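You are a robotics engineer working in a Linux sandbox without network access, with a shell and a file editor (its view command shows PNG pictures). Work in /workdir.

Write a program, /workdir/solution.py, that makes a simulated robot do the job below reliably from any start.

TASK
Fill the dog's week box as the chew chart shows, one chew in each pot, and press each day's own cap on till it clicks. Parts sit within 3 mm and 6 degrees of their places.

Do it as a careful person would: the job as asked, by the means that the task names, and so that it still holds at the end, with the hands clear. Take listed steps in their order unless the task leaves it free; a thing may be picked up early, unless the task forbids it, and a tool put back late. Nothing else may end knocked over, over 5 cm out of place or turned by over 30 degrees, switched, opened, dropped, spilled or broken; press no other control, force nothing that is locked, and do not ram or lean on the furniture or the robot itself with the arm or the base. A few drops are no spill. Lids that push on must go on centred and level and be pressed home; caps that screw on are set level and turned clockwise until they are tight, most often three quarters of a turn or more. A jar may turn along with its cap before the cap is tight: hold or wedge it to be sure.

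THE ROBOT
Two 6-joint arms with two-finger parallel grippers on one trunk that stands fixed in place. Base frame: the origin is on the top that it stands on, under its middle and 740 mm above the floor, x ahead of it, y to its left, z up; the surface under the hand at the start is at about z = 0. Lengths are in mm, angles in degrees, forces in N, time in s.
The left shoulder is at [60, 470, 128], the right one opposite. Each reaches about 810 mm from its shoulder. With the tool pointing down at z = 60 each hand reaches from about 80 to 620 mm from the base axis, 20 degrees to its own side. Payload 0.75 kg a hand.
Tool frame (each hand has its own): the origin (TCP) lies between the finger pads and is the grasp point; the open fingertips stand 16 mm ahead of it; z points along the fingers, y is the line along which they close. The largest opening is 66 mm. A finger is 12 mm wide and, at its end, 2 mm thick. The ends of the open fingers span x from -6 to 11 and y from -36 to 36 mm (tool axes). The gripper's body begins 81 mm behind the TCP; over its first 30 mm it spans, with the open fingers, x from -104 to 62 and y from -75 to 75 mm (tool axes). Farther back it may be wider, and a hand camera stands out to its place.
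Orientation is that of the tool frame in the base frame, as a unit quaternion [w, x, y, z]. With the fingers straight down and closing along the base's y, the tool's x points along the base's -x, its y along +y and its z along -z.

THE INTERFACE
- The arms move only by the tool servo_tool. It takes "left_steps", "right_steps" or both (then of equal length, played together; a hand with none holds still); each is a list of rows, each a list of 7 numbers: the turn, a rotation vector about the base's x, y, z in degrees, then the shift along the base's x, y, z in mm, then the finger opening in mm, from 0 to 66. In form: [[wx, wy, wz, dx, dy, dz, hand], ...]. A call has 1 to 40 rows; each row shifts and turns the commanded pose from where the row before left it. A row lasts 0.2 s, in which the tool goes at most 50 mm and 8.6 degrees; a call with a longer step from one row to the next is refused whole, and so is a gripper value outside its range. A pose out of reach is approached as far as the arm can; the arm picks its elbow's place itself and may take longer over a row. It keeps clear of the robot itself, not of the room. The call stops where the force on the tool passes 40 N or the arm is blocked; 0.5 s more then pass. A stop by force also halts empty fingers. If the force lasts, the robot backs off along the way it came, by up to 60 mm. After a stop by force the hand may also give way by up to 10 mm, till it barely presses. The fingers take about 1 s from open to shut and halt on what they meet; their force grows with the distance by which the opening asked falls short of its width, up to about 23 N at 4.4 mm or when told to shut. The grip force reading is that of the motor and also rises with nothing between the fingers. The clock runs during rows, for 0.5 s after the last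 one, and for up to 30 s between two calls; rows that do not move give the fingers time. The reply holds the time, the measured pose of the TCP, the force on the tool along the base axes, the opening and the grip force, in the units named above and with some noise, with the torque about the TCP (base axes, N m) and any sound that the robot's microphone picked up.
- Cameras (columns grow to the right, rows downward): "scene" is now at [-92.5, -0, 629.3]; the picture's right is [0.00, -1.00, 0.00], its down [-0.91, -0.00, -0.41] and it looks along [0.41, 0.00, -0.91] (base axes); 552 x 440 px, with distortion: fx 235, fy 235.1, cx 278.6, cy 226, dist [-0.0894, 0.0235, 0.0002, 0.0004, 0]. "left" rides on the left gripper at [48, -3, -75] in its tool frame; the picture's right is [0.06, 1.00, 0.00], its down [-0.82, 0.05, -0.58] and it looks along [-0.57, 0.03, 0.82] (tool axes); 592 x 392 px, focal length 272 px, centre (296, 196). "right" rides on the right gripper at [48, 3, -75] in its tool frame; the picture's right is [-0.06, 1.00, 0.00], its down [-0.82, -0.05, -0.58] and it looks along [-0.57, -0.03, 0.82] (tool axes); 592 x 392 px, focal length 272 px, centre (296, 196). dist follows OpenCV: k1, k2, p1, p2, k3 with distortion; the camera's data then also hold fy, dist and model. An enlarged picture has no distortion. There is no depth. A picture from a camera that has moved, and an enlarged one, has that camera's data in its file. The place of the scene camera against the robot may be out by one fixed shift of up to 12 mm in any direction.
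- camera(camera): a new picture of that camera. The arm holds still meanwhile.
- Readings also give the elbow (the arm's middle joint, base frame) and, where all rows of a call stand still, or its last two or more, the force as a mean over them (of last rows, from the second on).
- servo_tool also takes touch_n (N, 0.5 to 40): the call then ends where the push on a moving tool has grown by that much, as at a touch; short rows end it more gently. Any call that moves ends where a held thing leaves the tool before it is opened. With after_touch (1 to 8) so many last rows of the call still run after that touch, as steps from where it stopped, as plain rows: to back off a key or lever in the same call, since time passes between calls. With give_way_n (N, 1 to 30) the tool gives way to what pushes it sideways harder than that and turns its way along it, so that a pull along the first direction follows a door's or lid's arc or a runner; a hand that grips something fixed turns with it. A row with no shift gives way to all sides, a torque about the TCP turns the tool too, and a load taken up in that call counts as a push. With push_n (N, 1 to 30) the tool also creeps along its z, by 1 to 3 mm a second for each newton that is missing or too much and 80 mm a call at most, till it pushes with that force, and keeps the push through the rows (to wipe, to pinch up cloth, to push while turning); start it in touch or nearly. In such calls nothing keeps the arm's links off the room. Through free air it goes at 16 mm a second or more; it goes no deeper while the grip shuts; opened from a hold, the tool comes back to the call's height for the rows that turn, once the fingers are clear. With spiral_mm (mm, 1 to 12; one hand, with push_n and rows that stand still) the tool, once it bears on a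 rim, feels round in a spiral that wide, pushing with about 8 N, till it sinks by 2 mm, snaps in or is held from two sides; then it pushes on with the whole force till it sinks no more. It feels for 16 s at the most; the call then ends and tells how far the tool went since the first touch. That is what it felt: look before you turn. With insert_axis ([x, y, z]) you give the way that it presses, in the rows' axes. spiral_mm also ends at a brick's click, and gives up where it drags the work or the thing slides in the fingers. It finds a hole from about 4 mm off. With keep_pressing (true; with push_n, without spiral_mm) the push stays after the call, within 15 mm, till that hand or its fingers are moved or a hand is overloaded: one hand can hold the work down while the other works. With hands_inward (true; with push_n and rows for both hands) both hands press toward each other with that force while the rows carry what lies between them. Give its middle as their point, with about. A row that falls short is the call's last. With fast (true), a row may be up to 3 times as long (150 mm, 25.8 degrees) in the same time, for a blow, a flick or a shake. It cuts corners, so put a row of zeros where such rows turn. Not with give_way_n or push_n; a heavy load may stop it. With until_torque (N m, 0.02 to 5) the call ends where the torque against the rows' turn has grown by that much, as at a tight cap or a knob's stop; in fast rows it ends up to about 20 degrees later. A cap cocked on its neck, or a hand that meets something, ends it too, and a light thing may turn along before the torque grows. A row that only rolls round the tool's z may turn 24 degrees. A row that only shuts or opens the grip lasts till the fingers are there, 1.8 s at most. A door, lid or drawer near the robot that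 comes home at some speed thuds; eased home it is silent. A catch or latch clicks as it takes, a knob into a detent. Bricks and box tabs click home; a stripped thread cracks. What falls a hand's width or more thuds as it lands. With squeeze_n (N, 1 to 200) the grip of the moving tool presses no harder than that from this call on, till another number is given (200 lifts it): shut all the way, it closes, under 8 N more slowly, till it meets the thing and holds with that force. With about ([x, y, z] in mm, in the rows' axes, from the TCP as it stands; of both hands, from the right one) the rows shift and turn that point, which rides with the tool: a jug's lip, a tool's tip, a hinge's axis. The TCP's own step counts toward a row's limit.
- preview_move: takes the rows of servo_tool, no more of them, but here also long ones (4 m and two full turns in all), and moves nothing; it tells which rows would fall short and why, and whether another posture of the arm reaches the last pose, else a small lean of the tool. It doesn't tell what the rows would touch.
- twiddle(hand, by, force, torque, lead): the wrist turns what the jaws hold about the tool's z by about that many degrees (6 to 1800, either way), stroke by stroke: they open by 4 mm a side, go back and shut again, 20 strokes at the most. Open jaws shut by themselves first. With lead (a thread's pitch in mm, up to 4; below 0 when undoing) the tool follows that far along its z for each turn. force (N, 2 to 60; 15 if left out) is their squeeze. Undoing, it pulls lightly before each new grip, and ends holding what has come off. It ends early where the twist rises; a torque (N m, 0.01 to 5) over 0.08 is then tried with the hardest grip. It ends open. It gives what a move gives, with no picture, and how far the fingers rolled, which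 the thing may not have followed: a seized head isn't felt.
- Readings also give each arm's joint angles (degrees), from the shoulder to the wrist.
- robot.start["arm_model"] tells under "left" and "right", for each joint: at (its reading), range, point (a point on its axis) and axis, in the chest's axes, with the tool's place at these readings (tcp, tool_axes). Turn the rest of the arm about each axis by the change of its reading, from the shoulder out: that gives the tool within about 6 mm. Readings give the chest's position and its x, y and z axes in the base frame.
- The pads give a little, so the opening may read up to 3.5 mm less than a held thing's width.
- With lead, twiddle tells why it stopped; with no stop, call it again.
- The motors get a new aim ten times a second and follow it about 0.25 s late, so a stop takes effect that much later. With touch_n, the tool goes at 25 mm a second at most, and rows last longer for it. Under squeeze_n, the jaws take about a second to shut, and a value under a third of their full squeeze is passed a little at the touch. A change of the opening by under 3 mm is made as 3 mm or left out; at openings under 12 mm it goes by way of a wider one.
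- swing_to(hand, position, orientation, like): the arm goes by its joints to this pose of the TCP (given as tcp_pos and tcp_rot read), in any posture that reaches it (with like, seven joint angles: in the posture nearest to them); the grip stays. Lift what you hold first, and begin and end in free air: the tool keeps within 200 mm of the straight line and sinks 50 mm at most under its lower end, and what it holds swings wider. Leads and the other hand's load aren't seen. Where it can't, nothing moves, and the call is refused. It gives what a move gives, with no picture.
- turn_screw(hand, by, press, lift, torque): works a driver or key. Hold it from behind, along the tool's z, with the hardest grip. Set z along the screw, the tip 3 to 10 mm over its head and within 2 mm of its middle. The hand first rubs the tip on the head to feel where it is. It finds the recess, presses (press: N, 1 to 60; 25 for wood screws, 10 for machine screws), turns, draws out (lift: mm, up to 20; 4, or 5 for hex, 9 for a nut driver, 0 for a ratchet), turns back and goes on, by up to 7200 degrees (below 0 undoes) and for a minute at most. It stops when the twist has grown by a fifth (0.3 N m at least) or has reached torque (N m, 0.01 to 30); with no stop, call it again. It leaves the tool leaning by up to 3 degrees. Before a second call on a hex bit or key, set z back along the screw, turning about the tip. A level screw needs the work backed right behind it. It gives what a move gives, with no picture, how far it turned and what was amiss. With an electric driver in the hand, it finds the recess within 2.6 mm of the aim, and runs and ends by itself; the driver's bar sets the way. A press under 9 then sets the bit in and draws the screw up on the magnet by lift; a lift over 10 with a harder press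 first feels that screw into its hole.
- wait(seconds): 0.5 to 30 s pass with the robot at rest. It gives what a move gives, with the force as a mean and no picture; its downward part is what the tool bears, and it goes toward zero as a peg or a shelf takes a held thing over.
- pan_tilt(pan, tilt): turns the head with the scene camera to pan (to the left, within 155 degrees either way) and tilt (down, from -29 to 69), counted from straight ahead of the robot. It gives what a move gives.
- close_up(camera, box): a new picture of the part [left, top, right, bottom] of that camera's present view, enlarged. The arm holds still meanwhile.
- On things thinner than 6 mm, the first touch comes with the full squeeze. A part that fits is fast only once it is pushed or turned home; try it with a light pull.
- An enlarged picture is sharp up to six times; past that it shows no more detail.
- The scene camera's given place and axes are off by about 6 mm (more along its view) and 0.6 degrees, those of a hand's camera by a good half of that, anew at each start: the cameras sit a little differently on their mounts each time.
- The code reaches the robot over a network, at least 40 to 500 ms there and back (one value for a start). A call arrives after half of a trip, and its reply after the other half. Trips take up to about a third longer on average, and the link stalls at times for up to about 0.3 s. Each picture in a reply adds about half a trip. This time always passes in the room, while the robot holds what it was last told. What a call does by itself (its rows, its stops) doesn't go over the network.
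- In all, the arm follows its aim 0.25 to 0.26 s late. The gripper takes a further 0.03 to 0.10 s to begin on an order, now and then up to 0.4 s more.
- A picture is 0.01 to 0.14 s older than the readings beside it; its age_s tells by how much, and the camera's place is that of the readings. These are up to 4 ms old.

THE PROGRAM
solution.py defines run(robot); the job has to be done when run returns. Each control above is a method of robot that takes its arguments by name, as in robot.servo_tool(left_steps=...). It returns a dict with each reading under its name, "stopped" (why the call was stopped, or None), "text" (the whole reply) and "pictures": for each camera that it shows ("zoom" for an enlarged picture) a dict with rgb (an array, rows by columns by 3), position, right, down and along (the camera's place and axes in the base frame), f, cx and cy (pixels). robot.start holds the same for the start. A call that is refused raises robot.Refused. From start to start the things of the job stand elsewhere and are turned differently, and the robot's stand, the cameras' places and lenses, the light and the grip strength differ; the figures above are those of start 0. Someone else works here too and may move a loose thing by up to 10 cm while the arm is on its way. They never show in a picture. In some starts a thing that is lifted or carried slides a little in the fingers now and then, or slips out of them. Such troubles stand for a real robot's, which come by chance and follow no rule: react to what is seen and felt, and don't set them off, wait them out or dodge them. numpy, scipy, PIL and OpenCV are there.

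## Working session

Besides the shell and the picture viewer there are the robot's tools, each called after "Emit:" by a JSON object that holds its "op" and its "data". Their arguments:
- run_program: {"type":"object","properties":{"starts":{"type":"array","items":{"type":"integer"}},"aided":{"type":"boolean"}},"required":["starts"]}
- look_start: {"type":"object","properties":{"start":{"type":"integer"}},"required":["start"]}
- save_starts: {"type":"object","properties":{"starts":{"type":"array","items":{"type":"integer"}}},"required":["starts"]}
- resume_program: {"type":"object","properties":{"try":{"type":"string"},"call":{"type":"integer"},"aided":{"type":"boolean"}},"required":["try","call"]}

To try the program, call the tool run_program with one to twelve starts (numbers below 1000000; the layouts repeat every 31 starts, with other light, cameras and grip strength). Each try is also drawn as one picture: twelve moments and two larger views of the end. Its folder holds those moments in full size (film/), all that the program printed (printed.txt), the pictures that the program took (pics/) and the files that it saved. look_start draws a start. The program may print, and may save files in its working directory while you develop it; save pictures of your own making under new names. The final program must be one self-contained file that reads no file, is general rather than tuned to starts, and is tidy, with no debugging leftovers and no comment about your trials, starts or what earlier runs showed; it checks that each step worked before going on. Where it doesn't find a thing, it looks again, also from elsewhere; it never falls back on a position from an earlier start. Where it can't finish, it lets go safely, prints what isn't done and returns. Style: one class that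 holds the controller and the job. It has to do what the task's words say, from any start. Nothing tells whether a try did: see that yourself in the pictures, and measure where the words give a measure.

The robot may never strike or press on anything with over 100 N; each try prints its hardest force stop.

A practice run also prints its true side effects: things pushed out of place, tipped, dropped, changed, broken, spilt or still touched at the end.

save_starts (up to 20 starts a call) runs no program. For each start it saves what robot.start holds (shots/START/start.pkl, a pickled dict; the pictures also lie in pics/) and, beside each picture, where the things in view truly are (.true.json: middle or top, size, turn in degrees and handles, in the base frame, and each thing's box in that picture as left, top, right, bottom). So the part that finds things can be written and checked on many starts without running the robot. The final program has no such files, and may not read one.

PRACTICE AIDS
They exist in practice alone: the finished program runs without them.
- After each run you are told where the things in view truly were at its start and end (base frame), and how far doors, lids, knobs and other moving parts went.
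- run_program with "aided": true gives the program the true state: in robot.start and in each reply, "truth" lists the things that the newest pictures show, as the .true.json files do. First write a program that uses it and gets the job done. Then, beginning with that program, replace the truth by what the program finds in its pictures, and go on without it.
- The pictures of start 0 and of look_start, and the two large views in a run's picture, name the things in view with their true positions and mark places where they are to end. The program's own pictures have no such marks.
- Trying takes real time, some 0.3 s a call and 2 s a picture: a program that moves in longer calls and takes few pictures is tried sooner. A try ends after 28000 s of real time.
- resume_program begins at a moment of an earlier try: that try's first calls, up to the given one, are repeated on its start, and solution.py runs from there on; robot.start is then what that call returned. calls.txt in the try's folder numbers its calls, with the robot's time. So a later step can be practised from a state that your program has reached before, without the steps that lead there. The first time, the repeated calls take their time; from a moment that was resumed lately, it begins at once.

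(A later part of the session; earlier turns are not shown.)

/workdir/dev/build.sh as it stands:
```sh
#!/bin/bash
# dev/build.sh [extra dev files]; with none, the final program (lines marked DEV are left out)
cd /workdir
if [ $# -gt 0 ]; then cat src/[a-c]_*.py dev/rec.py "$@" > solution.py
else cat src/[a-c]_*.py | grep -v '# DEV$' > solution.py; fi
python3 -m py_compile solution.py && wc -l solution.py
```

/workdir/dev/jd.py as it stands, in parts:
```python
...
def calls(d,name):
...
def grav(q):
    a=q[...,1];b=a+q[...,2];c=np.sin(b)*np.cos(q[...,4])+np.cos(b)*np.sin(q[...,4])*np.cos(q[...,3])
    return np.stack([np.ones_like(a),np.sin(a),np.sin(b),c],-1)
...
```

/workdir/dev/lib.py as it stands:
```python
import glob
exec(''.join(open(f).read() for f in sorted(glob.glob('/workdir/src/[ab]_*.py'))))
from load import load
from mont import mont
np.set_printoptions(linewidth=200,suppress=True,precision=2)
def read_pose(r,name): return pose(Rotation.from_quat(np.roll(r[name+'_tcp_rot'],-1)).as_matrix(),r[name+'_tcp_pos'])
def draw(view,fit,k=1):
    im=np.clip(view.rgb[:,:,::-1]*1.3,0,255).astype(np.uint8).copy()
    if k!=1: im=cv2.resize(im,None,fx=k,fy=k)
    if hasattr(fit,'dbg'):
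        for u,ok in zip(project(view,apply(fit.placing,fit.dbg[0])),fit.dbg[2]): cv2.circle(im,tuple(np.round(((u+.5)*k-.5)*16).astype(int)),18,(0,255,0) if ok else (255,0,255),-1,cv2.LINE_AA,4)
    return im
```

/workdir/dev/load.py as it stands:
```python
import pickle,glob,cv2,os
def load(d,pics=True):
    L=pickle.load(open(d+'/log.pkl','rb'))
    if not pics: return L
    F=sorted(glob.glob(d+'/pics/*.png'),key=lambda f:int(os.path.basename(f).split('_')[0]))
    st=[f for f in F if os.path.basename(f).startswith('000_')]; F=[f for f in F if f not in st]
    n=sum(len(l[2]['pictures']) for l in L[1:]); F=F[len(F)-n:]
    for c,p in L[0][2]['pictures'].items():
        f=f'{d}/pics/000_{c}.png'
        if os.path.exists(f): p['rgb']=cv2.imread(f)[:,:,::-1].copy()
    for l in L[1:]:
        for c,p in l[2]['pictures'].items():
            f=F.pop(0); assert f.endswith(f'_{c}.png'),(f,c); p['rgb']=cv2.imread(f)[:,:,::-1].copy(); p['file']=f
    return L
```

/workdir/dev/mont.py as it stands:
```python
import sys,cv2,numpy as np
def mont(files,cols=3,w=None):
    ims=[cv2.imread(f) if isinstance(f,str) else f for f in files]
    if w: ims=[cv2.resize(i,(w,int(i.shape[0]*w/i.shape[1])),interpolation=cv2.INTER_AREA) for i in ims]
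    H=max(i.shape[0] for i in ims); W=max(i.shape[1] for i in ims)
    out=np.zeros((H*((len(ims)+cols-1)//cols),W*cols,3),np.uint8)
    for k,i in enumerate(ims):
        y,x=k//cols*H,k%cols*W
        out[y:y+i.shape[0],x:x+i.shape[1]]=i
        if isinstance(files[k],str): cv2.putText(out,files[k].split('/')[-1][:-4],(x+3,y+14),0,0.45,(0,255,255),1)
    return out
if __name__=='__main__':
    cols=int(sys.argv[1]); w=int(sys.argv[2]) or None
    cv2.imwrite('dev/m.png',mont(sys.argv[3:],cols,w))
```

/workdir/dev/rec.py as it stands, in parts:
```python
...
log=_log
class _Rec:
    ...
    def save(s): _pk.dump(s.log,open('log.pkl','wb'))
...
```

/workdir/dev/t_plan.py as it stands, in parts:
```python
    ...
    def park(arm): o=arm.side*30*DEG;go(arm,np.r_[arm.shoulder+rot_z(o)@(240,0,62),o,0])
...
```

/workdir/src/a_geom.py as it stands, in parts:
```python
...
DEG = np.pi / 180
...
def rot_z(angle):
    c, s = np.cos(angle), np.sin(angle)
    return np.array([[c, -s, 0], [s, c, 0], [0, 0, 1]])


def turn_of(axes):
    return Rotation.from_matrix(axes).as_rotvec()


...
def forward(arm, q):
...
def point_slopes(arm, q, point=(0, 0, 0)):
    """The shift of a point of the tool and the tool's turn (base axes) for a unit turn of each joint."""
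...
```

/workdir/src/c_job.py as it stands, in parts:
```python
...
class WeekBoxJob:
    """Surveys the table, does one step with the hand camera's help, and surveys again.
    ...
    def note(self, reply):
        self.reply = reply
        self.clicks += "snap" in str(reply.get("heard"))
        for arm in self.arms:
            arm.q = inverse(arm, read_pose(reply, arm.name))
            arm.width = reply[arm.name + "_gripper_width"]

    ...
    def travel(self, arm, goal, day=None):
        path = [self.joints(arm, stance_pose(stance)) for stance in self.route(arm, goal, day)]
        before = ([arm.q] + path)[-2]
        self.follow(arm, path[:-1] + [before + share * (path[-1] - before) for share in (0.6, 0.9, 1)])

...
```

Emit:
{"op": "run_program", "data": {"starts": [0], "aided": true}}

```text
start 0: the program ran to its end; ended at 129 s after 89 calls; force stops 0; side effects: none; picture: runs/012_start0/film.png
truly, at the start (base frame, mm): week box middle [163.0, -16.0, 18.0], turned -87.0 degrees; flea chew middle [300.0, 313.0, 12.0], turned -120.0 degrees; joint chew middle [318.0, 270.0, 12.0], turned -95.0 degrees; skin chew middle [326.0, 361.0, 12.0], turned -70.0 degrees; joint chew middle [345.0, 319.0, 12.0], turned -45.0 degrees; joint chew middle [340.0, 233.0, 12.0], turned -20.0 degrees; skin chew middle [271.0, 266.0, 12.0], turned 5.0 degrees; joint chew middle [390.0, 319.0, 12.0], turned 30.0 degrees; sunday cap middle [477.0, -459.0, 8.0], turned -14.0 degrees; monday cap middle [301.0, -234.0, 8.0], turned 150.0 degrees; tuesday cap middle [378.0, -472.0, 8.0], turned 163.0 degrees; wednesday cap middle [426.0, -227.0, 8.0], turned -75.0 degrees; thursday cap middle [271.0, -73.0, 8.0], turned 32.0 degrees; friday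 cap middle [154.0, -282.0, 8.0], turned -75.0 degrees; saturday cap middle [341.0, -341.0, 8.0], turned -69.0 degrees; chew dish middle [331.0, 295.0, 6.0], turned -120.0 degrees
truly, at the end (base frame, mm): week box middle [163.0, -16.0, 18.0], turned -87.0 degrees; flea chew middle [300.0, 313.0, 12.0], turned -120.0 degrees; joint chew middle [318.0, 270.0, 12.0], turned -95.0 degrees; skin chew middle [326.0, 361.0, 12.0], turned -70.0 degrees; joint chew middle [345.0, 319.0, 12.0], turned -45.0 degrees; skin chew middle [271.0, 266.0, 12.0], turned 5.0 degrees; joint chew middle [390.0, 319.0, 12.0], turned 30.0 degrees; sunday cap middle [477.0, -459.0, 8.0], turned -14.0 degrees; monday cap middle [301.0, -234.0, 8.0], turned 150.0 degrees; thursday cap middle [271.0, -73.0, 8.0], turned 32.0 degrees; friday cap middle [154.0, -282.0, 8.0], turned -75.0 degrees; chew dish middle [331.0, 295.0, 6.0], turned -120.0 degrees; chew chart middle [600.0, -40.0, 133.0], turned -94.0 degrees
```

```bash
cd /workdir && cut -d' ' -f2- runs/012_start0/dev.txt | grep -v "j3" | tr -s ' '; grep "j3" runs/012_start0/dev.txt | sed 's/.*wig\(.\).*dq/\1/; s/ d .*//' | tr -s ' ' | head -20
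```

```text
route 10 cost 1.0 least 0.0
route 15 cost 2.4 least 0.5
route 19 cost 2.1 least 0.1
wig0 j4 dq [-0. 0.05 -0.06 -0.01 0.01 0.09] d [ 0.02 -1.22 0.07 -0.54 -0.37 0.02] [1.6, 10.0, 3.2] [-0.23, 0.07, -0.03]
wig0 j4 dq [-0.01 0.01 -0.09 -0.1 0.31 0.01] d [ 0.03 -1.23 0.16 -0.44 -0.53 0.02] [-0.4, -5.4, -3.3] [0.25, 0.0, 0.0]
wig0 j4 dq [ 0.04 -0.06 0.05 -0.08 -0.08 0.05] d [-0.01 -1.18 0.11 -0.36 -0.3 -0.04] [-0.2, -3.6, -2.6] [0.24, 0.0, 0.02]
wig0 j4 dq [-0.01 -0. 0. 0.02 -0. -0.17] d [-0.01 -1.18 0.11 -0.37 -0.14 0.13] [1.4, 7.4, 1.2] [-0.07, 0.07, -0.01]
wig0 j4 dq [ 0.01 -0. 0.01 -0.09 0.06 0.02] d [-0.01 -1.17 0.1 -0.28 -0.06 0.11] [1.3, 6.5, 0.4] [0.17, 0.05, -0.03]
wig0 j4 dq [ 0.01 -0.05 0.12 -0. -0.07 0.01] d [-0.02 -1.13 -0.02 -0.28 0.16 0.11] [1.5, 8.8, 1.9] [0.06, 0.05, -0.01]
wig0 j4 dq [ 0.01 -0.07 0.13 0.23 0.05 0.05] d [-0.03 -1.05 -0.15 -0.51 0.26 0.06] [0.5, 6.5, 1.2] [0.12, -0.08, -0.02]
wig0 j4 dq [-0. -0.02 0.02 -0.14 0.72 -0.07] d [-0.03 -1.04 -0.17 -0.37 -0.31 0.13] [-2.2, -6.3, -2.9] [0.25, 0.04, 0.03]
wig0 j4 dq [ 0. 0.02 -0.09 -0. 0.07 0. ] d [-0.03 -1.05 -0.08 -0.37 -0.23 0.13] [-0.4, -3.2, -2.3] [0.08, 0.06, 0.04]
wig0 j4 dq [ 0. 0.02 -0.07 -0. 0.05 0. ] d [-0.03 -1.08 -0.01 -0.37 -0.43 0.13] [-0.9, -3.2, -2.0] [0.07, 0.05, 0.0]
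wig0 j4 dq [ 0.06 0.09 -0.4 -0.08 0.22 0.07] d [-0.09 -1.17 0.39 -0.28 -0.8 0.06] [-2.0, -12.8, -4.9] [0.21, 0.03, 0.01]
wig0 j4 dq [-0.05 0.04 -0.08 0.12 -0.36 0.02] d [-0.04 -1.21 0.47 -0.4 -0.59 0.04] [0.8, 4.5, 2.2] [-0.23, 0.12, 0.05]
wig0 j4 dq [ 0.01 -0.03 0.06 -0. -0.04 0.01] d [-0.04 -1.18 0.4 -0.4 -0.7 0.03] [1.1, 3.1, 0.9] [-0.17, 0.08, 0.02]
wig0 j4 dq [ 0.03 -0.05 0.09 -0.08 -0.13 0.04] d [-0.08 -1.14 0.31 -0.32 -0.72 -0.01] [-1.3, -3.7, -1.8] [-0.07, 0.06, 0.01]
wig0 j4 dq [-0.05 -0.06 0.14 0.05 -0.41 -0.13] d [-0.02 -1.08 0.18 -0.37 -0.46 0.12] [1.4, 9.5, 2.6] [-0.23, 0.1, -0.03]
wig0 j4 dq [ 0. -0. -0.02 -0. 0.02 0. ] d [-0.02 -1.08 0.19 -0.37 -0.63 0.12] [-0.8, -3.3, -1.8] [0.03, 0.05, -0.01]
wig0 j4 dq [ 0. 0.02 -0.06 -0. 0.03 0. ] d [-0.03 -1.1 0.25 -0.37 -0.81 0.12] [-0.9, -5.7, -3.8] [0.11, 0.01, 0.0]
wig0 j4 dq [ 0.05 0.02 0. -0.05 -0.43 0.06] d [-0.08 -1.12 0.25 -0.32 -0.53 0.06] [1.7, 8.4, 3.4] [-0.25, 0.12, 0.01]
wig1 j4 dq [ 0. 0.05 0.07 0.07 0.12 -0.17] d [-0.06 -1.09 0.16 -0.5 -0.34 0.26] [-2.4, -4.2, -2.4] [0.24, -0.13, -0.02]
wig1 j4 dq [-0.02 -0.04 0.06 -0.06 0.06 -0.26] d [-0.04 -1.05 0.1 -0.44 -0.25 0.52] [-0.5, -6.3, -3.2] [0.21, -0.1, 0.03]
wig1 j4 dq [ 0.01 0.07 -0.14 0.03 0.32 0.26] d [-0.05 -1.11 0.24 -0.47 -0.42 0.27] [-1.3, -3.6, -2.4] [0.2, -0.04, 0.04]
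wig1 j4 dq [-0.06 -0.06 0.03 0.08 0.13 -0. ] d [ 0.01 -1.05 0.21 -0.55 -0.39 0.27] [-1.1, -3.4, -2.3] [0.22, -0.06, 0.01]
wig1 j4 dq [ 0.02 0.06 -0.07 -0.17 0.15 -0.11] d [-0.01 -1.12 0.28 -0.38 -0.39 0.38] [1.0, 4.2, 1.2] [-0.09, 0.07, 0.02]
wig1 j4 dq [-0.04 -0.05 0.33 0.25 -0. -0.33] d [ 0.03 -1.07 -0.04 -0.63 -0.24 0.71] [-0.5, -4.0, -2.2] [0.19, -0.11, 0.05]
wig1 j4 dq [ 0.07 -0.06 0.08 -0.32 0.04 0.69] d [-0.04 -1.01 -0.12 -0.31 -0.13 0.02] [-0.1, -2.1, -1.1] [0.24, -0.11, 0.04]
wig1 j4 dq [-0.06 0.03 -0.24 0.34 0.57 -0.52] d [ 0.02 -1.04 0.13 -0.66 -0.55 0.54] [-1.3, -5.1, -1.9] [0.0, -0.11, 0.04]
wig1 j4 dq [ 0.02 0.01 -0.13 -0.17 0.26 -0.12] d [-0. -1.04 0.25 -0.49 -0.66 0.66] [-2.0, -10.3, -4.6] [0.22, 0.01, 0.01]
wig1 j4 dq [-0.01 0.04 -0.09 0. -0.11 0.15] d [ 0. -1.08 0.34 -0.49 -0.7 0.5 ] [-2.1, -9.7, -4.3] [0.22, -0.08, 0.03]
wig1 j4 dq [ 0.02 0. 0.02 -0.05 -0.44 0.11] d [-0.01 -1.09 0.32 -0.44 -0.4 0.39] [-0.1, 0.9, -0.1] [0.05, -0.08, -0.05]
wig1 j4 dq [-0.01 0. -0.03 0. 0.02 -0.01] d [-0. -1.09 0.34 -0.44 -0.58 0.4 ] [-0.7, -2.3, 0.5] [-0.08, 0.07, 0.02]
wig1 j4 dq [ 0.01 0.02 -0.03 -0.06 -0.24 0.02] d [-0.01 -1.11 0.37 -0.38 -0.48 0.38] [0.5, 2.0, 0.6] [0.06, -0.09, 0.05]
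wig1 j4 dq [ 0.01 0.02 -0.04 -0.07 0.1 -0.23] d [-0.02 -1.13 0.41 -0.31 -0.73 0.61] [1.3, 3.8, 1.2] [-0.07, 0.07, -0.01]
wig1 j4 dq [-0.05 -0.07 0.24 0.28 -0.39 -0.09] d [ 0.03 -1.06 0.17 -0.59 -0.5 0.7 ] [-1.8, -4.3, -2.9] [0.23, -0.15, 0.01]
wig1 j4 dq [-0.02 0. 0.01 -0.07 -0.27 0.17] d [ 0.05 -1.06 0.16 -0.52 -0.37 0.53] [1.0, 7.0, 3.1] [-0.26, 0.0, 0.03]
wig1 j4 dq [ 0.04 0.1 -0.07 -0.14 -0.37 0.06] d [ 0.01 -1.17 0.23 -0.38 -0.15 0.47] [1.5, 11.5, 5.4] [-0.24, 0.13, 0.03]
wig1 j4 dq [ 0.01 -0.04 0.07 -0.03 -0.03 0.34] d [-0. -1.12 0.16 -0.35 -0.28 0.14] [-0.6, -2.3, -1.5] [0.22, -0.11, 0.0]
t servo 1.0
t cam right 0.46
t zoom right 0.43
t cam scene 0.53
t zoom scene 0.46
0 [ 0.01 -0.01 -0.01 -0. 0.01 0.01]
0 [ 0. 0.07 -0.22 0.22 0.4 -0.03]
0 [-0.08 0.01 0.01 0.29 -0.41 -0.03]
0 [-0. -0.02 0.06 0. -0.03 -0. ]
0 [-0.07 -0.13 0.22 0.28 -0.14 -0.21]
0 [ 0.01 -0.03 0.06 -0. -0.04 0.01]
0 [ 0.09 0.11 -0.18 0.05 0.15 0.18]
0 [-0.05 -0.04 0.03 0.25 0.11 -0.08]
0 [ 0.01 0.02 -0.07 -0. 0.05 0.01]
0 [ 0.01 0.02 -0.07 -0. 0.05 0.01]
0 [-0. -0.02 0.06 0. -0.03 -0. ]
0 [ 0. 0.02 -0.07 -0. 0.05 0. ]
0 [ 0.01 -0.11 0.19 -0.16 -0.25 0.1 ]
0 [-0.05 0.12 -0.19 -0.07 0.14 -0.2 ]
0 [ 0.03 -0.04 0.11 -0.17 -0.08 0.05]
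0 [-0. -0.02 0.06 0. -0.03 -0. ]
0 [ 0.06 0.07 -0.16 -0.6 0.12 0.15]
0 [-0. -0.11 0.18 0.02 -0.24 -0.01]
1 [-0.02 0.01 -0.05 0.22 0.47 -0.15]
1 [ 0.03 -0.06 0.03 0.03 -0.46 0.11]
```

```bash
cd /workdir && cat > dev/exp5.py <<'EOF'
def run(robot):
    robot=_Rec(robot);s=WeekBoxJob(robot);a=s.arms[1];t0=_time.time()
    try:
        for x in s.arms: s.park(x)
        s.travel(a,np.r_[170,60,120,1.36,0.17]);E=np.eye(6)*DEG;q0=a.q.copy();P0=forward(a,q0)
        def show(tag): log(tag,'q',(a.q-q0)/DEG,'p',forward(a,a.q)[:3,3]-P0[:3,3],s.reply['right_force'],s.reply['right_ft_torque'])
        for k in range(5): s.note(robot.wait(seconds=.5 if k<3 else 5));show('wait')
        for n in (1,1,1,1,1,1,6,6,6,6): s.note(robot.servo_tool(right_steps=[[0,0,0,0,0,0,a.opening]]*n));show(f'zero{n}')
        for k in range(3): s.note(robot.servo_tool(left_steps=[[0,0,0,0,0,0,a.opening]]));show('other')
        for d in (.5,-.5):
            for k in range(12): s.note(robot.servo_tool(right_steps=[[0,0,0,0,d,0,a.opening]]));show(f'y{d}')
    finally: robot.save()
EOF
dev/build.sh dev/exp5.py; python3 - <<'EOF'
import sys;sys.path.insert(0,'dev')
from lib import *
L=load('runs/012_start0',False)
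for l in L[-12:-6]: print([np.array(p['position']) for p in l[2]['pictures'].values()])
EOF
```

```text
1327 solution.py
[array([150.9,   3.2, 207.9])]
[array([150.9,   3.2, 207.9])]
[array([150.9,   3.2, 207.9])]
[array([150.9,   3.2, 207.9])]
[array([150.9,   3.2, 207.9])]
[array([150.9,   3.2, 207.9])]
```

Emit:
{"op": "run_program", "data": {"starts": [0], "aided": true}}

```text
start 0: the program ran to its end; ended at 62 s after 47 calls; force stops 0; side effects: none; picture: runs/013_start0/film.png
truly, at the start (base frame, mm): week box middle [163.0, -16.0, 18.0], turned -87.0 degrees; flea chew middle [300.0, 313.0, 12.0], turned -120.0 degrees; joint chew middle [318.0, 270.0, 12.0], turned -95.0 degrees; skin chew middle [326.0, 361.0, 12.0], turned -70.0 degrees; joint chew middle [345.0, 319.0, 12.0], turned -45.0 degrees; joint chew middle [340.0, 233.0, 12.0], turned -20.0 degrees; skin chew middle [271.0, 266.0, 12.0], turned 5.0 degrees; joint chew middle [390.0, 319.0, 12.0], turned 30.0 degrees; sunday cap middle [477.0, -459.0, 8.0], turned -14.0 degrees; monday cap middle [301.0, -234.0, 8.0], turned 150.0 degrees; tuesday cap middle [378.0, -472.0, 8.0], turned 163.0 degrees; wednesday cap middle [426.0, -227.0, 8.0], turned -75.0 degrees; thursday cap middle [271.0, -73.0, 8.0], turned 32.0 degrees; friday cap middle [154.0, -282.0, 8.0], turned -75.0 degrees; saturday cap middle [341.0, -341.0, 8.0], turned -69.0 degrees; chew dish middle [331.0, 295.0, 6.0], turned -120.0 degrees
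truly, at the end (base frame, mm): week box middle [163.0, -16.0, 18.0], turned -87.0 degrees; flea chew middle [300.0, 313.0, 12.0], turned -120.0 degrees; joint chew middle [318.0, 270.0, 12.0], turned -95.0 degrees; skin chew middle [326.0, 361.0, 12.0], turned -70.0 degrees; joint chew middle [345.0, 319.0, 12.0], turned -45.0 degrees; skin chew middle [271.0, 266.0, 12.0], turned 5.0 degrees; joint chew middle [390.0, 319.0, 12.0], turned 30.0 degrees; sunday cap middle [477.0, -459.0, 8.0], turned -14.0 degrees; monday cap middle [301.0, -234.0, 8.0], turned 150.0 degrees; thursday cap middle [271.0, -73.0, 8.0], turned 32.0 degrees; friday cap middle [154.0, -282.0, 8.0], turned -75.0 degrees; chew dish middle [331.0, 295.0, 6.0], turned -120.0 degrees; chew chart middle [600.0, -40.0, 133.0], turned -94.0 degrees
```

```bash
cd /workdir && cut -d' ' -f2- runs/013_start0/dev.txt | tr -s ' '
```

```text
route 10 cost 1.0 least 0.0
route 15 cost 2.4 least 0.5
route 19 cost 2.1 least 0.1
wait q [-0. -0.02 0.06 0. -0.03 -0. ] p [ 0. -0.1 -0.1] [2.0, 11.8, 4.6] [-0.23, 0.07, -0.01]
wait q [-0. -0.04 0.13 0. -0.09 -0.01] p [ 0. -0.2 -0.3] [2.4, 10.9, 3.5] [-0.22, 0.06, -0.04]
wait q [-0.04 -0.02 0.09 0.08 0.01 -0.05] p [-0. -0.4 -0.4] [2.2, 9.9, 2.5] [-0.17, 0.09, -0.03]
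wait q [-0.04 -0.11 0.29 0.08 -0.09 -0.05] p [-0.1 -0.8 -0.6] [1.4, 6.2, 1.2] [-0.15, 0.1, -0.02]
wait q [-0.04 -0.16 0.36 0.08 -0.11 -0.05] p [-0.1 -1. -0.5] [0.1, 4.9, -0.1] [-0.1, 0.06, -0.02]
zero1 q [-0.04 -0.16 0.34 0.08 -0.09 -0.05] p [-0.1 -1. -0.4] [1.1, 5.1, 0.1] [-0.07, 0.03, 0.0]
zero1 q [-0.04 -0.16 0.34 0.08 -0.09 -0.05] p [-0.1 -1. -0.4] [0.6, 3.4, 1.7] [-0.11, 0.06, -0.03]
zero1 q [-0.01 -0.23 0.47 0. -0.24 -0.01] p [-0.1 -1. -0.4] [0.7, 3.1, 1.6] [-0.07, 0.05, -0.02]
zero1 q [-0.01 -0.23 0.45 0. -0.22 -0.01] p [-0.1 -1. -0.3] [1.0, 2.7, 0.5] [-0.08, 0.05, 0.03]
zero1 q [-0.01 -0.23 0.45 0. -0.22 -0.01] p [-0.1 -1. -0.3] [0.2, 3.4, 0.3] [-0.05, 0.0, 0.01]
zero1 q [-0.01 -0.23 0.45 0. -0.22 -0.01] p [-0.1 -1. -0.3] [1.4, 2.7, -0.4] [-0.07, 0.06, 0.0]
zero6 q [-0.02 -0.23 0.43 0. -0.2 -0.02] p [ 0. -1. -0.2] [-0.1, 2.8, 1.2] [-0.07, 0.04, -0.01]
zero6 q [-0.02 -0.23 0.41 0. -0.18 -0.02] p [ 0. -1. -0.1] [0.4, 2.5, 0.1] [-0.06, 0.04, 0.01]
zero6 q [-0.03 -0.23 0.37 0.01 -0.14 -0.04] p [ 0.1 -1. 0.1] [0.4, 3.4, -0.9] [-0.07, 0.03, -0.01]
zero6 q [-0.04 -0.26 0.39 0.01 -0.14 -0.04] p [ 0.1 -1.1 0.2] [0.2, 1.7, -0.2] [-0.03, 0.01, -0.02]
other q [-0.04 -0.26 0.38 0.01 -0.12 -0.04] p [ 0.1 -1.1 0.3] [-0.2, 2.5, 0.6] [-0.05, 0.07, -0.05]
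other q [-0.04 -0.26 0.38 0.01 -0.12 -0.04] p [ 0.1 -1.1 0.3] [0.4, 1.5, -0.1] [0.0, -0.02, 0.02]
other q [-0.04 -0.26 0.38 0.01 -0.12 -0.04] p [ 0.1 -1.1 0.3] [0.9, 2.0, -0.7] [-0.03, 0.01, 0.0]
y0.5 q [-0.03 -0.24 0.32 0.01 -0.08 -0.04] p [ 0.1 -1. 0.4] [-1.4, -5.5, -2.0] [0.03, -0.05, -0.01]
y0.5 q [-0.04 -0.3 0.36 0.02 -0.22 0.05] p [ 0.2 -0.7 0.9] [-2.7, -13.3, -6.0] [0.25, -0.04, -0.02]
y0.5 q [-0.03 -0.37 0.13 0.03 -0.09 0.06] p [ 0.1 -0.3 2.8] [-2.5, -13.7, -4.9] [0.23, -0.06, -0.02]
y0.5 q [-0.02 -0.33 -0. 0.03 -0. 0.06] p [ 0.1 -0.1 3.1] [-2.6, -12.5, -4.1] [0.22, -0.04, -0.02]
y0.5 q [-0. -0.25 -0.29 0.02 0.21 0.09] p [0. 0.3 3.9] [-3.3, -14.4, -5.5] [0.23, 0.0, 0.02]
y0.5 q [-0.01 -0.36 -0.56 -0.01 0.17 0.01] p [0.4 1.3 6.6] [-2.9, -17.0, -5.4] [0.23, -0.01, 0.02]
y0.5 q [-0.02 -0.33 -0.62 -0.01 0.21 0. ] p [0.5 1.4 6.7] [-3.8, -15.8, -3.5] [0.25, -0.06, 0.01]
y0.5 q [-0.01 -0.29 -0.72 -0.01 0.26 0.01] p [0.5 1.6 6.8] [-3.0, -15.9, -4.3] [0.24, -0.03, -0.05]
y0.5 q [-0.01 -0.14 -1.2 0. 0.43 0.01] p [0.7 2.8 8.1] [-2.8, -19.1, -5.0] [0.26, -0.03, 0.01]
y0.5 q [-0. -0.11 -1.2 0. 0.4 0.02] p [0.6 2.9 7.9] [-2.4, -15.3, -4.0] [0.09, 0.01, 0.02]
y0.5 q [ 0. -0.07 -1.29 0. 0.46 0.02] p [0.6 3.1 8. ] [-2.6, -14.5, -2.8] [0.07, 0.05, 0.04]
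y0.5 q [ 0.01 0.19 -1.55 -0. 0.46 0.04] p [0.7 4.1 7.1] [-3.8, -18.1, -4.4] [0.22, -0.05, 0.0]
y-0.5 q [ 0.03 0.23 -1.64 -0.01 0.51 0.05] p [0.6 4.3 7.2] [-2.8, -17.4, -5.1] [0.21, -0.07, 0.03]
y-0.5 q [ 0.03 0.23 -1.64 -0.01 0.51 0.05] p [0.6 4.3 7.2] [-1.4, -8.3, -0.9] [0.05, -0.01, 0.01]
y-0.5 q [ 0.03 0.25 -1.68 -0.01 0.52 0.05] p [0.6 4.4 7.2] [-0.6, -3.5, 0.3] [0.19, 0.02, -0.01]
y-0.5 q [ 0.03 0.25 -1.66 -0.01 0.5 0.05] p [0.6 4.4 7.1] [-0.9, -2.2, 0.4] [0.14, -0.01, -0.03]
y-0.5 q [ 0.03 0.34 -1.76 -0.02 0.67 0.06] p [0.6 4.2 6.7] [2.2, 7.8, 3.8] [-0.16, 0.05, -0.02]
y-0.5 q [-0. 0.33 -1.57 0.05 0.58 0.08] p [0.6 3.8 5.7] [1.0, 8.6, 4.1] [-0.23, 0.06, 0.0]
y-0.5 q [ 0.02 0.32 -1.3 0.05 0.49 -0.06] p [0.3 3.2 4.3] [2.2, 9.6, 3.9] [-0.24, 0.03, 0.05]
y-0.5 q [ 0.02 0.3 -1.22 0.05 0.43 -0.06] p [0.3 3.1 4.1] [2.9, 9.4, 4.5] [-0.24, 0.06, 0.02]
y-0.5 q [ 0. 0.28 -1.14 0.05 0.37 -0.07] p [0.4 3. 3.8] [2.4, 9.7, 4.4] [-0.23, 0.07, 0.03]
y-0.5 q [ 0.01 0.21 -0.68 0.04 0.14 -0.07] p [0.2 2.1 1.9] [2.9, 11.4, 2.8] [-0.27, 0.07, 0.02]
y-0.5 q [ 0.01 0.19 -0.6 0.04 0.08 -0.07] p [0.2 2. 1.7] [2.7, 11.1, 3.9] [-0.25, 0.1, 0.0]
y-0.5 q [ 0. 0.31 -0.31 0.08 0.07 -0.08] p [-0.1 1. -1.2] [2.2, 14.1, 3.6] [-0.27, 0.03, 0.0]
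```

```bash
cd /workdir && cat > dev/jd2.py <<'EOF'
from jd import *
def taus(arm,o,pt):
    J=point_slopes(arm,o.q,(0,0,pt));return np.r_[J[:3,:3].T@o.w[:3],J[3:,3:].T@o.w[3:]]/1000
def analyse(d,name,pt,show=None):
    arm,O=calls(d,name);O=[o for o in O if abs(o.w[2])<14];Q=np.array([o.q for o in O]);TA=np.array([taus(arm,o,pt) for o in O]);G=grav(Q)
    Js=np.array([point_slopes(arm,q) for q in Q]);E=np.array([np.r_[o.Cs[-1][:3,3]-forward(arm,o.q)[:3,3],turn_of(o.Cs[-1][:3,:3]@forward(arm,o.q)[:3,:3].T)] for o in O])
    # E = J (c*tau + gravity + const) + shift
    cols=[Js[:,:,j]*TA[:,j:j+1]*DEG for j in range(6)]+[Js[:,:,j]*DEG for j in range(6)]+[Js[:,:,j]*G[:,k:k+1]*DEG for j,k in((1,1),(1,2),(1,3),(2,2),(2,3),(4,3))]+[np.tile(np.eye(6)[k]*(1 if k<3 else DEG),(len(O),1)) for k in range(6)]
    W=np.r_[np.ones(3)/.5,np.ones(3)/(.3*DEG)];A=(np.stack(cols,-1)*W[:,None]).reshape(-1,len(cols));b=(E*W).ravel();w=np.ones(len(b));pr=np.diag(np.r_[np.full(6,.1),np.full(12,.5),.3,.3,.1,3,3,3])
    for _ in range(5): x=np.linalg.lstsq(np.vstack([A*w[:,None],pr]),np.r_[b*w,np.zeros(len(pr))],rcond=None)[0];r=b-A@x;w=1/np.sqrt(1+r**2/2)
    r=r.reshape(-1,6)/W;r[:,3:]/=DEG
    loc=np.array([np.r_[rot_z(-q[0])@e[:3],rot_z(-q[0])@e[3:]] for q,e in zip(Q,r)])
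    print(d[5:],name,pt,'deg/Nm',x[:6],'grav',x[12:18],'res',1.48*np.median(abs(loc),0))
    return O,loc,TA
if __name__=='__main__':
    for pt in (0,-200): analyse('runs/011_start0','right',pt)
    analyse('runs/011_start1','right',-200);analyse('runs/011_start1','left',-200);analyse('runs/011_start1','right',0)
    O,loc,TA=analyse('runs/012_start0','right',-200)
    for o,e,t in list(zip(O,loc,TA))[2:30]: print(o.n,e,t)
EOF
python3 dev/jd2.py
```

```text
011_start0 right 0 deg/Nm [-0.03 -0.04 -0.01 -0.05 -0.15  0.22] grav [-0.9  -0.76  0.19 -0.19 -1.03  0.42] res [0.62 0.57 1.27 0.13 0.22 0.18]
011_start0 right -200 deg/Nm [-0.03 -0.28 -0.1   0.05 -0.49  0.07] grav [-1.04 -0.43  0.02 -0.36 -1.05  0.64] res [0.6  0.54 1.05 0.13 0.19 0.18]
011_start1 right -200 deg/Nm [ 0.01 -0.2  -0.07  0.1  -0.23  0.23] grav [-0.98 -1.02 -0.83  0.56  0.78 -0.46] res [0.99 0.81 1.05 0.15 0.23 0.16]
011_start1 left -200 deg/Nm [-0.02 -0.26 -0.09 -0.15 -0.45  0.27] grav [-0.98 -0.58 -0.62  0.45  0.37  0.02] res [0.57 0.39 1.08 0.16 0.2  0.14]
011_start1 right 0 deg/Nm [ 0.01  0.03 -0.04  0.11 -0.2   0.23] grav [-0.93 -1.03 -0.48  0.62  0.89 -0.63] res [0.86 0.82 1.16 0.15 0.23 0.16]
012_start0 right -200 deg/Nm [-0.05 -0.08 -0.04 -0.2  -0.04 -2.69] grav [-1.38 -0.15  1.39  0.08  2.24  0.93] res [0.34 0.25 0.67 0.1  0.11 0.16]
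6 [ 0.34 -0.04  2.13 -0.16 -0.19  0.13] [ 0.21  0.5  -1.13  0.02  0.24  0.03]
7 [ 0.28  0.16  1.25 -0.07 -0.19  0.19] [-0.34  0.54  1.08  0.05 -0.25  0.01]
8 [-0.26  0.08  0.92 -0.01  0.03  0.25] [-0.26  0.56  0.84  0.05 -0.24 -0.01]
9 [-0.63  0.23  0.77  0.03  0.18  0.02] [ 0.05  0.98 -0.49  0.06  0.08  0.02]
10 [-0.9   0.49  0.53  0.13  0.28 -0.04] [ 0.01  1.19 -0.23  0.08 -0.16  0.04]
11 [-1.15  0.48  0.94  0.12  0.4   0.03] [ 0.14  0.91 -0.72  0.06 -0.05  0.02]
12 [-1.02 -0.35  0.99 -0.15  0.43  0.13] [ 0.4   0.75 -0.47 -0.05 -0.13  0.01]
13 [ 0.67  0.29  1.22  0.02 -0.09  0.12] [ 0.46  0.08  0.98  0.09 -0.24 -0.02]
14 [ 0.08 -0.02  0.56  0.02  0.09  0.12] [-0.12  0.48  0.74  0.07 -0.07 -0.03]
15 [ 0.51  0.08  0.6   0.03 -0.07  0.04] [ 0.13  0.31  0.65  0.06 -0.06  0.01]
16 [ 0.17 -0.37 -0.37  0.1  -0.15  0.05] [-0.28 -0.26  1.67  0.07 -0.2   0.  ]
17 [-0.53 -0.12 -0.03 -0.05  0.01  0.24] [ 0.05 -0.14 -0.73  0.07  0.25 -0.04]
18 [ 0.06 -0.35 -0.18 -0.04 -0.1   0.16] [-0.24  0.23 -0.32  0.04  0.18 -0.01]
19 [ 0.38 -0.12 -0.11  0.04 -0.15  0.17] [ 0.28  0.09  0.6   0.04  0.08 -0.  ]
20 [ 0.27  0.2  -0.01  0.04  0.   -0.02] [ 0.25  0.71 -0.93  0.05  0.25  0.04]
21 [ 0.61  0.11  0.08  0.03 -0.15  0.03] [ 0.07  0.19  0.59  0.06 -0.02  0.02]
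22 [ 0.96 -0.02 -0.43  0.02 -0.24  0.06] [-0.12  0.7   1.23  0.03 -0.11  0.01]
23 [ 0.33 -0.24  0.67  0.06 -0.13  0.07] [-0.01  0.09 -1.15  0.07  0.27  0.  ]
24 [ 0.2   0.19  0.64  0.2  -0.13  0.14] [ 0.02 -0.35  0.19  0.08  0.01 -0.02]
25 [ 0.67 -0.04 -0.09  0.12 -0.33  0.07] [ 0.28 -0.09  0.78 -0.02 -0.12 -0.  ]
26 [-0.38  0.17  0.18 -0.01 -0.02  0.1 ] [ 0.22  0.2  -1.39 -0.    0.25  0.  ]
27 [-0.42  0.46  0.28  0.13 -0.01  0.09] [-0.17 -0.12 -0.13 -0.07 -0.02 -0.  ]
28 [-0.01  0.81  0.25  0.04  0.04 -0.01] [-0.02  0.09 -0.48 -0.05  0.02 -0.01]
29 [0.12 1.14 0.69 0.18 0.   0.  ] [-0.22 -0.31 -0.58 -0.05 -0.04 -0.02]
30 [-0.1   0.73  0.5   0.26 -0.04  0.01] [ 0.07 -0.02 -0.47 -0.06 -0.01  0.01]
31 [ 0.16  1.04  0.13  0.16 -0.1   0.08] [ 0.53 -0.18  1.36 -0.08 -0.26 -0.02]
32 [ 0.16  1.02 -0.28  0.32 -0.08  0.02] [-0.33  0.26  0.75 -0.07 -0.13 -0.01]
33 [ 0.11  0.54 -0.12  0.16 -0.12  0.05] [-0.   -0.16  0.48 -0.08 -0.17 -0.02]
```

```bash
cd /workdir && cat > dev/exp5.py <<'EOF'
def run(robot):
    robot=_Rec(robot);s=WeekBoxJob(robot);a=s.arms[1]
    try:
        for x in s.arms: s.park(x)
        s.travel(a,np.r_[60,70,170,np.pi/2,0])
        def series(tag,step,n):
            R=[s.reply]
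            for k in range(n): s.note(robot.servo_tool(right_steps=[[*map(float,step),a.opening]]));R.append(s.reply)
            P=np.array([r['right_tcp_pos'] for r in R]);Q=np.array([r['right_joint angles'] for r in R]);F=np.array([r['right_force']+r['right_ft_torque'] for r in R])
            f=lambda v,k=10:' '.join('%d'%round(x*k) for x in v)
            log(tag,step);D=np.diff(P,axis=0);DQ=np.diff(Q,axis=0)
            for i in range(3):
                if abs(D[:,i]).sum()>1.5: log('  d','xyz'[i],f(D[:,i]))
            for j in (0,1,3,4,5,6):
                if abs(DQ[:,j]).sum()>.35: log('  dq',j,f(DQ[:,j]))
            for i in range(6):
                if F[:,i].std()>(1.2 if i<3 else .06): log('  F',i,f(F[1:,i],1 if i<3 else 100))
        series('tang',[0,0,0,.25,0,0],26);series('tang',[0,0,0,-.25,0,0],26);series('roll',[0,0,.1,0,0,0],20);series('pitch',[.1,0,0,0,0,0],20);series('down',[0,0,0,0,0,-1],40)
    finally: robot.save()
EOF
dev/build.sh dev/exp5.py; python3 - <<'EOF'
import sys;sys.path.insert(0,'dev')
from jd import *
for d,name in (('runs/011_start0','right'),('runs/011_start1','left')):
    arm,O=calls(d,name);L=load(d,False)
    Q=np.array([o.q for o in O])/DEG;R=np.array([L[o.n][2][name+'_joint angles'] for o in O])[:,[0,1,3,4,5,6]]
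    for j in range(6): c=np.polyfit(R[:,j],Q[:,j],1);print(j,c.round(4),'%.3f'%(Q[:,j]-np.polyval(c,R[:,j])).std(),end='; ')
    print()
EOF
```

```text
1334 solution.py
0 [1.   0.01] 0.043; 1 [ 1.  11.2] 0.047; 2 [  1.   -11.08] 0.075; 3 [ 1. -0.] 0.066; 4 [ 1.   -0.01] 0.085; 5 [1.   0.04] 0.076; 
0 [-1.   -0.01] 0.044; 1 [ 1.   11.22] 0.047; 2 [  1.   -11.12] 0.059; 3 [-1.  0.] 0.064; 4 [ 1.   -0.04] 0.066; 5 [-1.   -0.05] 0.082; 
```

Emit:
{"op": "run_program", "data": {"starts": [0], "aided": true}}

```text
start 0: the program ran to its end; ended at 117 s after 137 calls; force stops 0; side effects: none; picture: runs/014_start0/film.png
truly, at the start (base frame, mm): week box middle [163.0, -16.0, 18.0], turned -87.0 degrees; flea chew middle [300.0, 313.0, 12.0], turned -120.0 degrees; joint chew middle [318.0, 270.0, 12.0], turned -95.0 degrees; skin chew middle [326.0, 361.0, 12.0], turned -70.0 degrees; joint chew middle [345.0, 319.0, 12.0], turned -45.0 degrees; joint chew middle [340.0, 233.0, 12.0], turned -20.0 degrees; skin chew middle [271.0, 266.0, 12.0], turned 5.0 degrees; joint chew middle [390.0, 319.0, 12.0], turned 30.0 degrees; sunday cap middle [477.0, -459.0, 8.0], turned -14.0 degrees; monday cap middle [301.0, -234.0, 8.0], turned 150.0 degrees; tuesday cap middle [378.0, -472.0, 8.0], turned 163.0 degrees; wednesday cap middle [426.0, -227.0, 8.0], turned -75.0 degrees; thursday cap middle [271.0, -73.0, 8.0], turned 32.0 degrees; friday cap middle [154.0, -282.0, 8.0], turned -75.0 degrees; saturday cap middle [341.0, -341.0, 8.0], turned -69.0 degrees; chew dish middle [331.0, 295.0, 6.0], turned -120.0 degrees
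truly, at the end (base frame, mm): week box middle [163.0, -16.0, 18.0], turned -87.0 degrees; flea chew middle [300.0, 313.0, 12.0], turned -120.0 degrees; joint chew middle [318.0, 270.0, 12.0], turned -95.0 degrees; skin chew middle [326.0, 361.0, 12.0], turned -70.0 degrees; joint chew middle [345.0, 319.0, 12.0], turned -45.0 degrees; joint chew middle [340.0, 233.0, 12.0], turned -20.0 degrees; skin chew middle [271.0, 266.0, 12.0], turned 5.0 degrees; joint chew middle [390.0, 319.0, 12.0], turned 30.0 degrees; sunday cap middle [477.0, -459.0, 8.0], turned -14.0 degrees; monday cap middle [301.0, -234.0, 8.0], turned 150.0 degrees; tuesday cap middle [378.0, -472.0, 8.0], turned 163.0 degrees; wednesday cap middle [426.0, -227.0, 8.0], turned -75.0 degrees; thursday cap middle [271.0, -73.0, 8.0], turned 32.0 degrees; friday cap middle [154.0, -282.0, 8.0], turned -75.0 degrees; saturday cap middle [341.0, -341.0, 8.0], turned -69.0 degrees; chew dish middle [331.0, 295.0, 6.0], turned -120.0 degrees
```

```bash
cd /workdir && cut -d' ' -f2- runs/014_start0/dev.txt
```

```text
route 10 cost 1.0 least 0.0
route 15 cost 2.4 least 0.5
route 20 cost 59.8 least 28.9
tang [0, 0, 0, 0.25, 0, 0]
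  d x 0 0 0 0 0 0 0 1 0 1 0 1 5 2 0 9 1 0 1 7 1 1 0 0 9 0
  d y -2 0 0 1 -3 -1 2 -1 0 1 0 0 -1 0 0 0 0 0 0 2 -1 0 0 0 0 0
  d z 0 1 2 1 1 0 -2 -2 1 1 -2 -1 -1 1 1 3 1 1 1 2 0 0 0 0 -2 0
  dq 0 0 0 0 0 0 0 0 0 0 0 0 0 -1 0 0 -1 0 0 0 -1 0 0 0 0 -1 0
  dq 3 1 -1 0 0 0 -1 0 1 0 0 0 0 1 0 0 -1 0 0 0 -1 0 1 0 0 0 0
  dq 5 0 0 0 0 1 1 -1 0 0 0 0 -1 0 0 0 1 0 0 0 0 0 0 0 0 0 0
  dq 6 0 0 0 0 0 0 0 0 0 0 0 0 -1 0 0 -1 0 0 0 -1 0 0 0 0 -1 0
  F 1 -8 -8 -7 -6 -11 -10 15 -4 -2 8 15 15 -2 -3 -2 -7 -5 -5 -5 8 6 6 5 6 10 9
  F 2 -6 -4 -5 -4 -6 -6 6 -3 -3 3 7 5 -3 -2 -2 -4 -4 -4 -3 3 2 2 2 1 3 3
  F 3 23 24 18 20 24 28 -22 19 15 -7 -24 -26 17 15 17 25 24 24 24 -12 -5 -9 -5 -4 -15 -13
tang [0, 0, 0, -0.25, 0, 0]
  d x 0 0 0 0 0 1 -2 -1 0 -1 0 -1 0 -1 -8 0 -6 -1 -1 0 -2 -1 -4 1 -1 0
  d y -1 0 -1 -1 0 2 0 0 0 0 0 1 -1 0 -2 0 2 -1 0 1 -2 1 -2 -1 0 1
  d z -1 0 1 20 2 -8 -11 1 0 1 0 -4 -2 -1 1 -1 1 18 4 1 4 1 3 10 1 0
  dq 1 0 0 0 -1 0 1 0 -1 0 0 0 1 0 -1 0 0 0 0 0 0 0 0 0 0 0 0
  dq 3 0 1 0 -4 0 1 2 0 0 0 0 0 1 0 0 0 1 -3 -1 -1 0 0 -1 -2 0 0
  dq 5 0 0 0 2 0 -1 -1 0 0 0 0 -1 0 0 0 0 0 2 0 0 0 0 1 1 1 0
  F 1 12 -4 -7 -18 -17 14 3 -2 -1 -1 -2 15 15 14 6 9 11 -18 -18 -17 -15 -13 -19 -20 -4 -4
  F 2 4 -4 -5 -8 -7 6 0 0 -1 -1 -2 6 7 6 3 4 4 -8 -8 -7 -7 -6 -9 -9 -1 -1
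  F 3 -26 18 21 28 22 -27 2 10 14 16 10 -24 -26 -21 -8 -11 -20 24 23 22 22 23 26 30 -8 -3
roll [0, 0, 0.1, 0, 0, 0]
  d x 0 -1 -2 1 0 0 -1 -6 -1 0 -1 0 1 -1 0 0 0 0 0 1
  d y 0 0 8 -3 0 -9 0 1 0 1 0 0 -3 0 0 7 0 0 -1 4
  d z 0 -1 -27 -11 1 18 2 0 2 2 0 0 15 1 0 -3 -2 -1 -2 -34
  dq 3 0 -1 4 4 -1 -2 -1 0 -1 0 -1 0 -3 0 0 0 0 1 0 6
  dq 5 0 0 -4 -1 0 4 0 0 1 0 0 0 2 0 0 -2 0 0 0 -4
  dq 6 0 0 -2 0 0 -3 0 0 0 0 -2 0 -3 0 0 -4 0 0 0 -4
  F 1 -3 -4 14 -11 -11 -17 -17 -18 -17 -15 -6 -6 -19 -2 -2 12 11 10 9 17
  F 2 -1 0 6 -5 -6 -8 -7 -10 -7 -8 -2 -2 -8 0 0 6 6 6 5 7
  F 3 -10 -6 -25 25 28 21 23 21 23 18 -1 -2 22 -10 -12 -25 -27 -21 -24 -25
pitch [0.1, 0, 0, 0, 0, 0]
  d y 0 -1 0 6 0 -1 9 0 -1 0 -1 0 -1 -1 -1 0 -1 0 -4 -2
  d z 0 -1 0 -59 -2 0 -65 -2 2 3 2 4 -1 1 1 1 1 -14 4 4
  dq 1 0 0 0 0 0 0 -3 -2 0 0 -1 0 -9 -1 0 0 -1 -9 -1 0
  dq 3 0 1 0 11 1 0 19 3 0 0 0 0 18 1 0 0 1 20 1 -1
  dq 5 0 0 0 -8 0 0 -15 -2 0 0 0 0 -13 0 0 -1 0 -15 1 0
  F 1 10 9 8 21 22 19 29 24 15 14 14 14 29 28 27 26 24 29 -6 -3
  F 2 4 3 2 6 7 7 8 6 1 2 1 2 7 7 7 6 6 7 -8 -6
  F 3 -14 -13 -18 -25 -24 -19 -22 -12 7 9 5 8 -21 -22 -23 -20 -23 -26 27 27
down [0, 0, 0, 0, 0, -1]
  d x 0 -1 2 0 1 0 0 -1 0 0 -1 0 0 -1 0 2 -1 -2 0 2 0 0 0 0 0 1 -2 2 0 0 -3 1 0 0 0 0 1 -2 1 0
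  d y 3 3 -1 3 -3 0 2 -2 1 4 -5 -1 3 -7 2 4 1 0 0 2 -10 0 -3 0 7 -2 -3 -2 0 5 -6 3 -1 4 -5 2 -1 -4 -1 0
  d z 3 2 -36 -5 -16 0 1 -22 1 -2 -38 1 2 -20 -4 -16 -21 -13 0 -9 -21 1 -12 2 0 -22 -23 -11 1 -1 -25 -14 0 -1 -28 0 -8 -20 -16 1
  dq 1 0 0 -1 0 -3 0 0 -2 0 -1 -2 -1 0 -2 0 0 -1 0 0 0 -4 -1 -1 -1 0 0 0 -2 0 -1 0 0 -1 0 0 -1 0 -1 -1 0
  dq 3 0 0 7 2 8 1 0 7 1 0 13 1 0 7 1 4 4 3 1 2 11 1 4 1 0 5 5 4 1 1 6 3 0 1 7 0 2 6 4 0
  dq 5 0 -2 -4 -3 -5 0 -1 -5 0 -2 -8 -1 -1 -4 -1 -3 -4 -3 0 -2 -7 0 -4 0 -2 -4 -3 -3 -1 -1 -4 -4 0 -2 -4 -1 -2 -3 -4 0
  F 1 20 24 28 27 28 27 22 18 24 27 28 15 25 20 28 27 28 28 27 28 28 27 26 17 25 26 26 27 22 25 21 26 25 24 26 26 24 25 25 25
  F 2 4 7 7 8 6 8 6 4 6 8 7 2 6 4 6 6 7 6 6 7 6 6 6 4 6 5 5 5 4 6 3 5 4 5 5 5 5 4 5 4
  F 3 -28 -28 -27 -27 -24 -25 -25 -19 -26 -24 -27 -6 -27 -20 -27 -26 -27 -24 -29 -25 -24 -25 -24 -30 -25 -25 -28 -24 -25 -30 -23 -23 -29 -23 -24 -26 -24 -28 -26 -27
```

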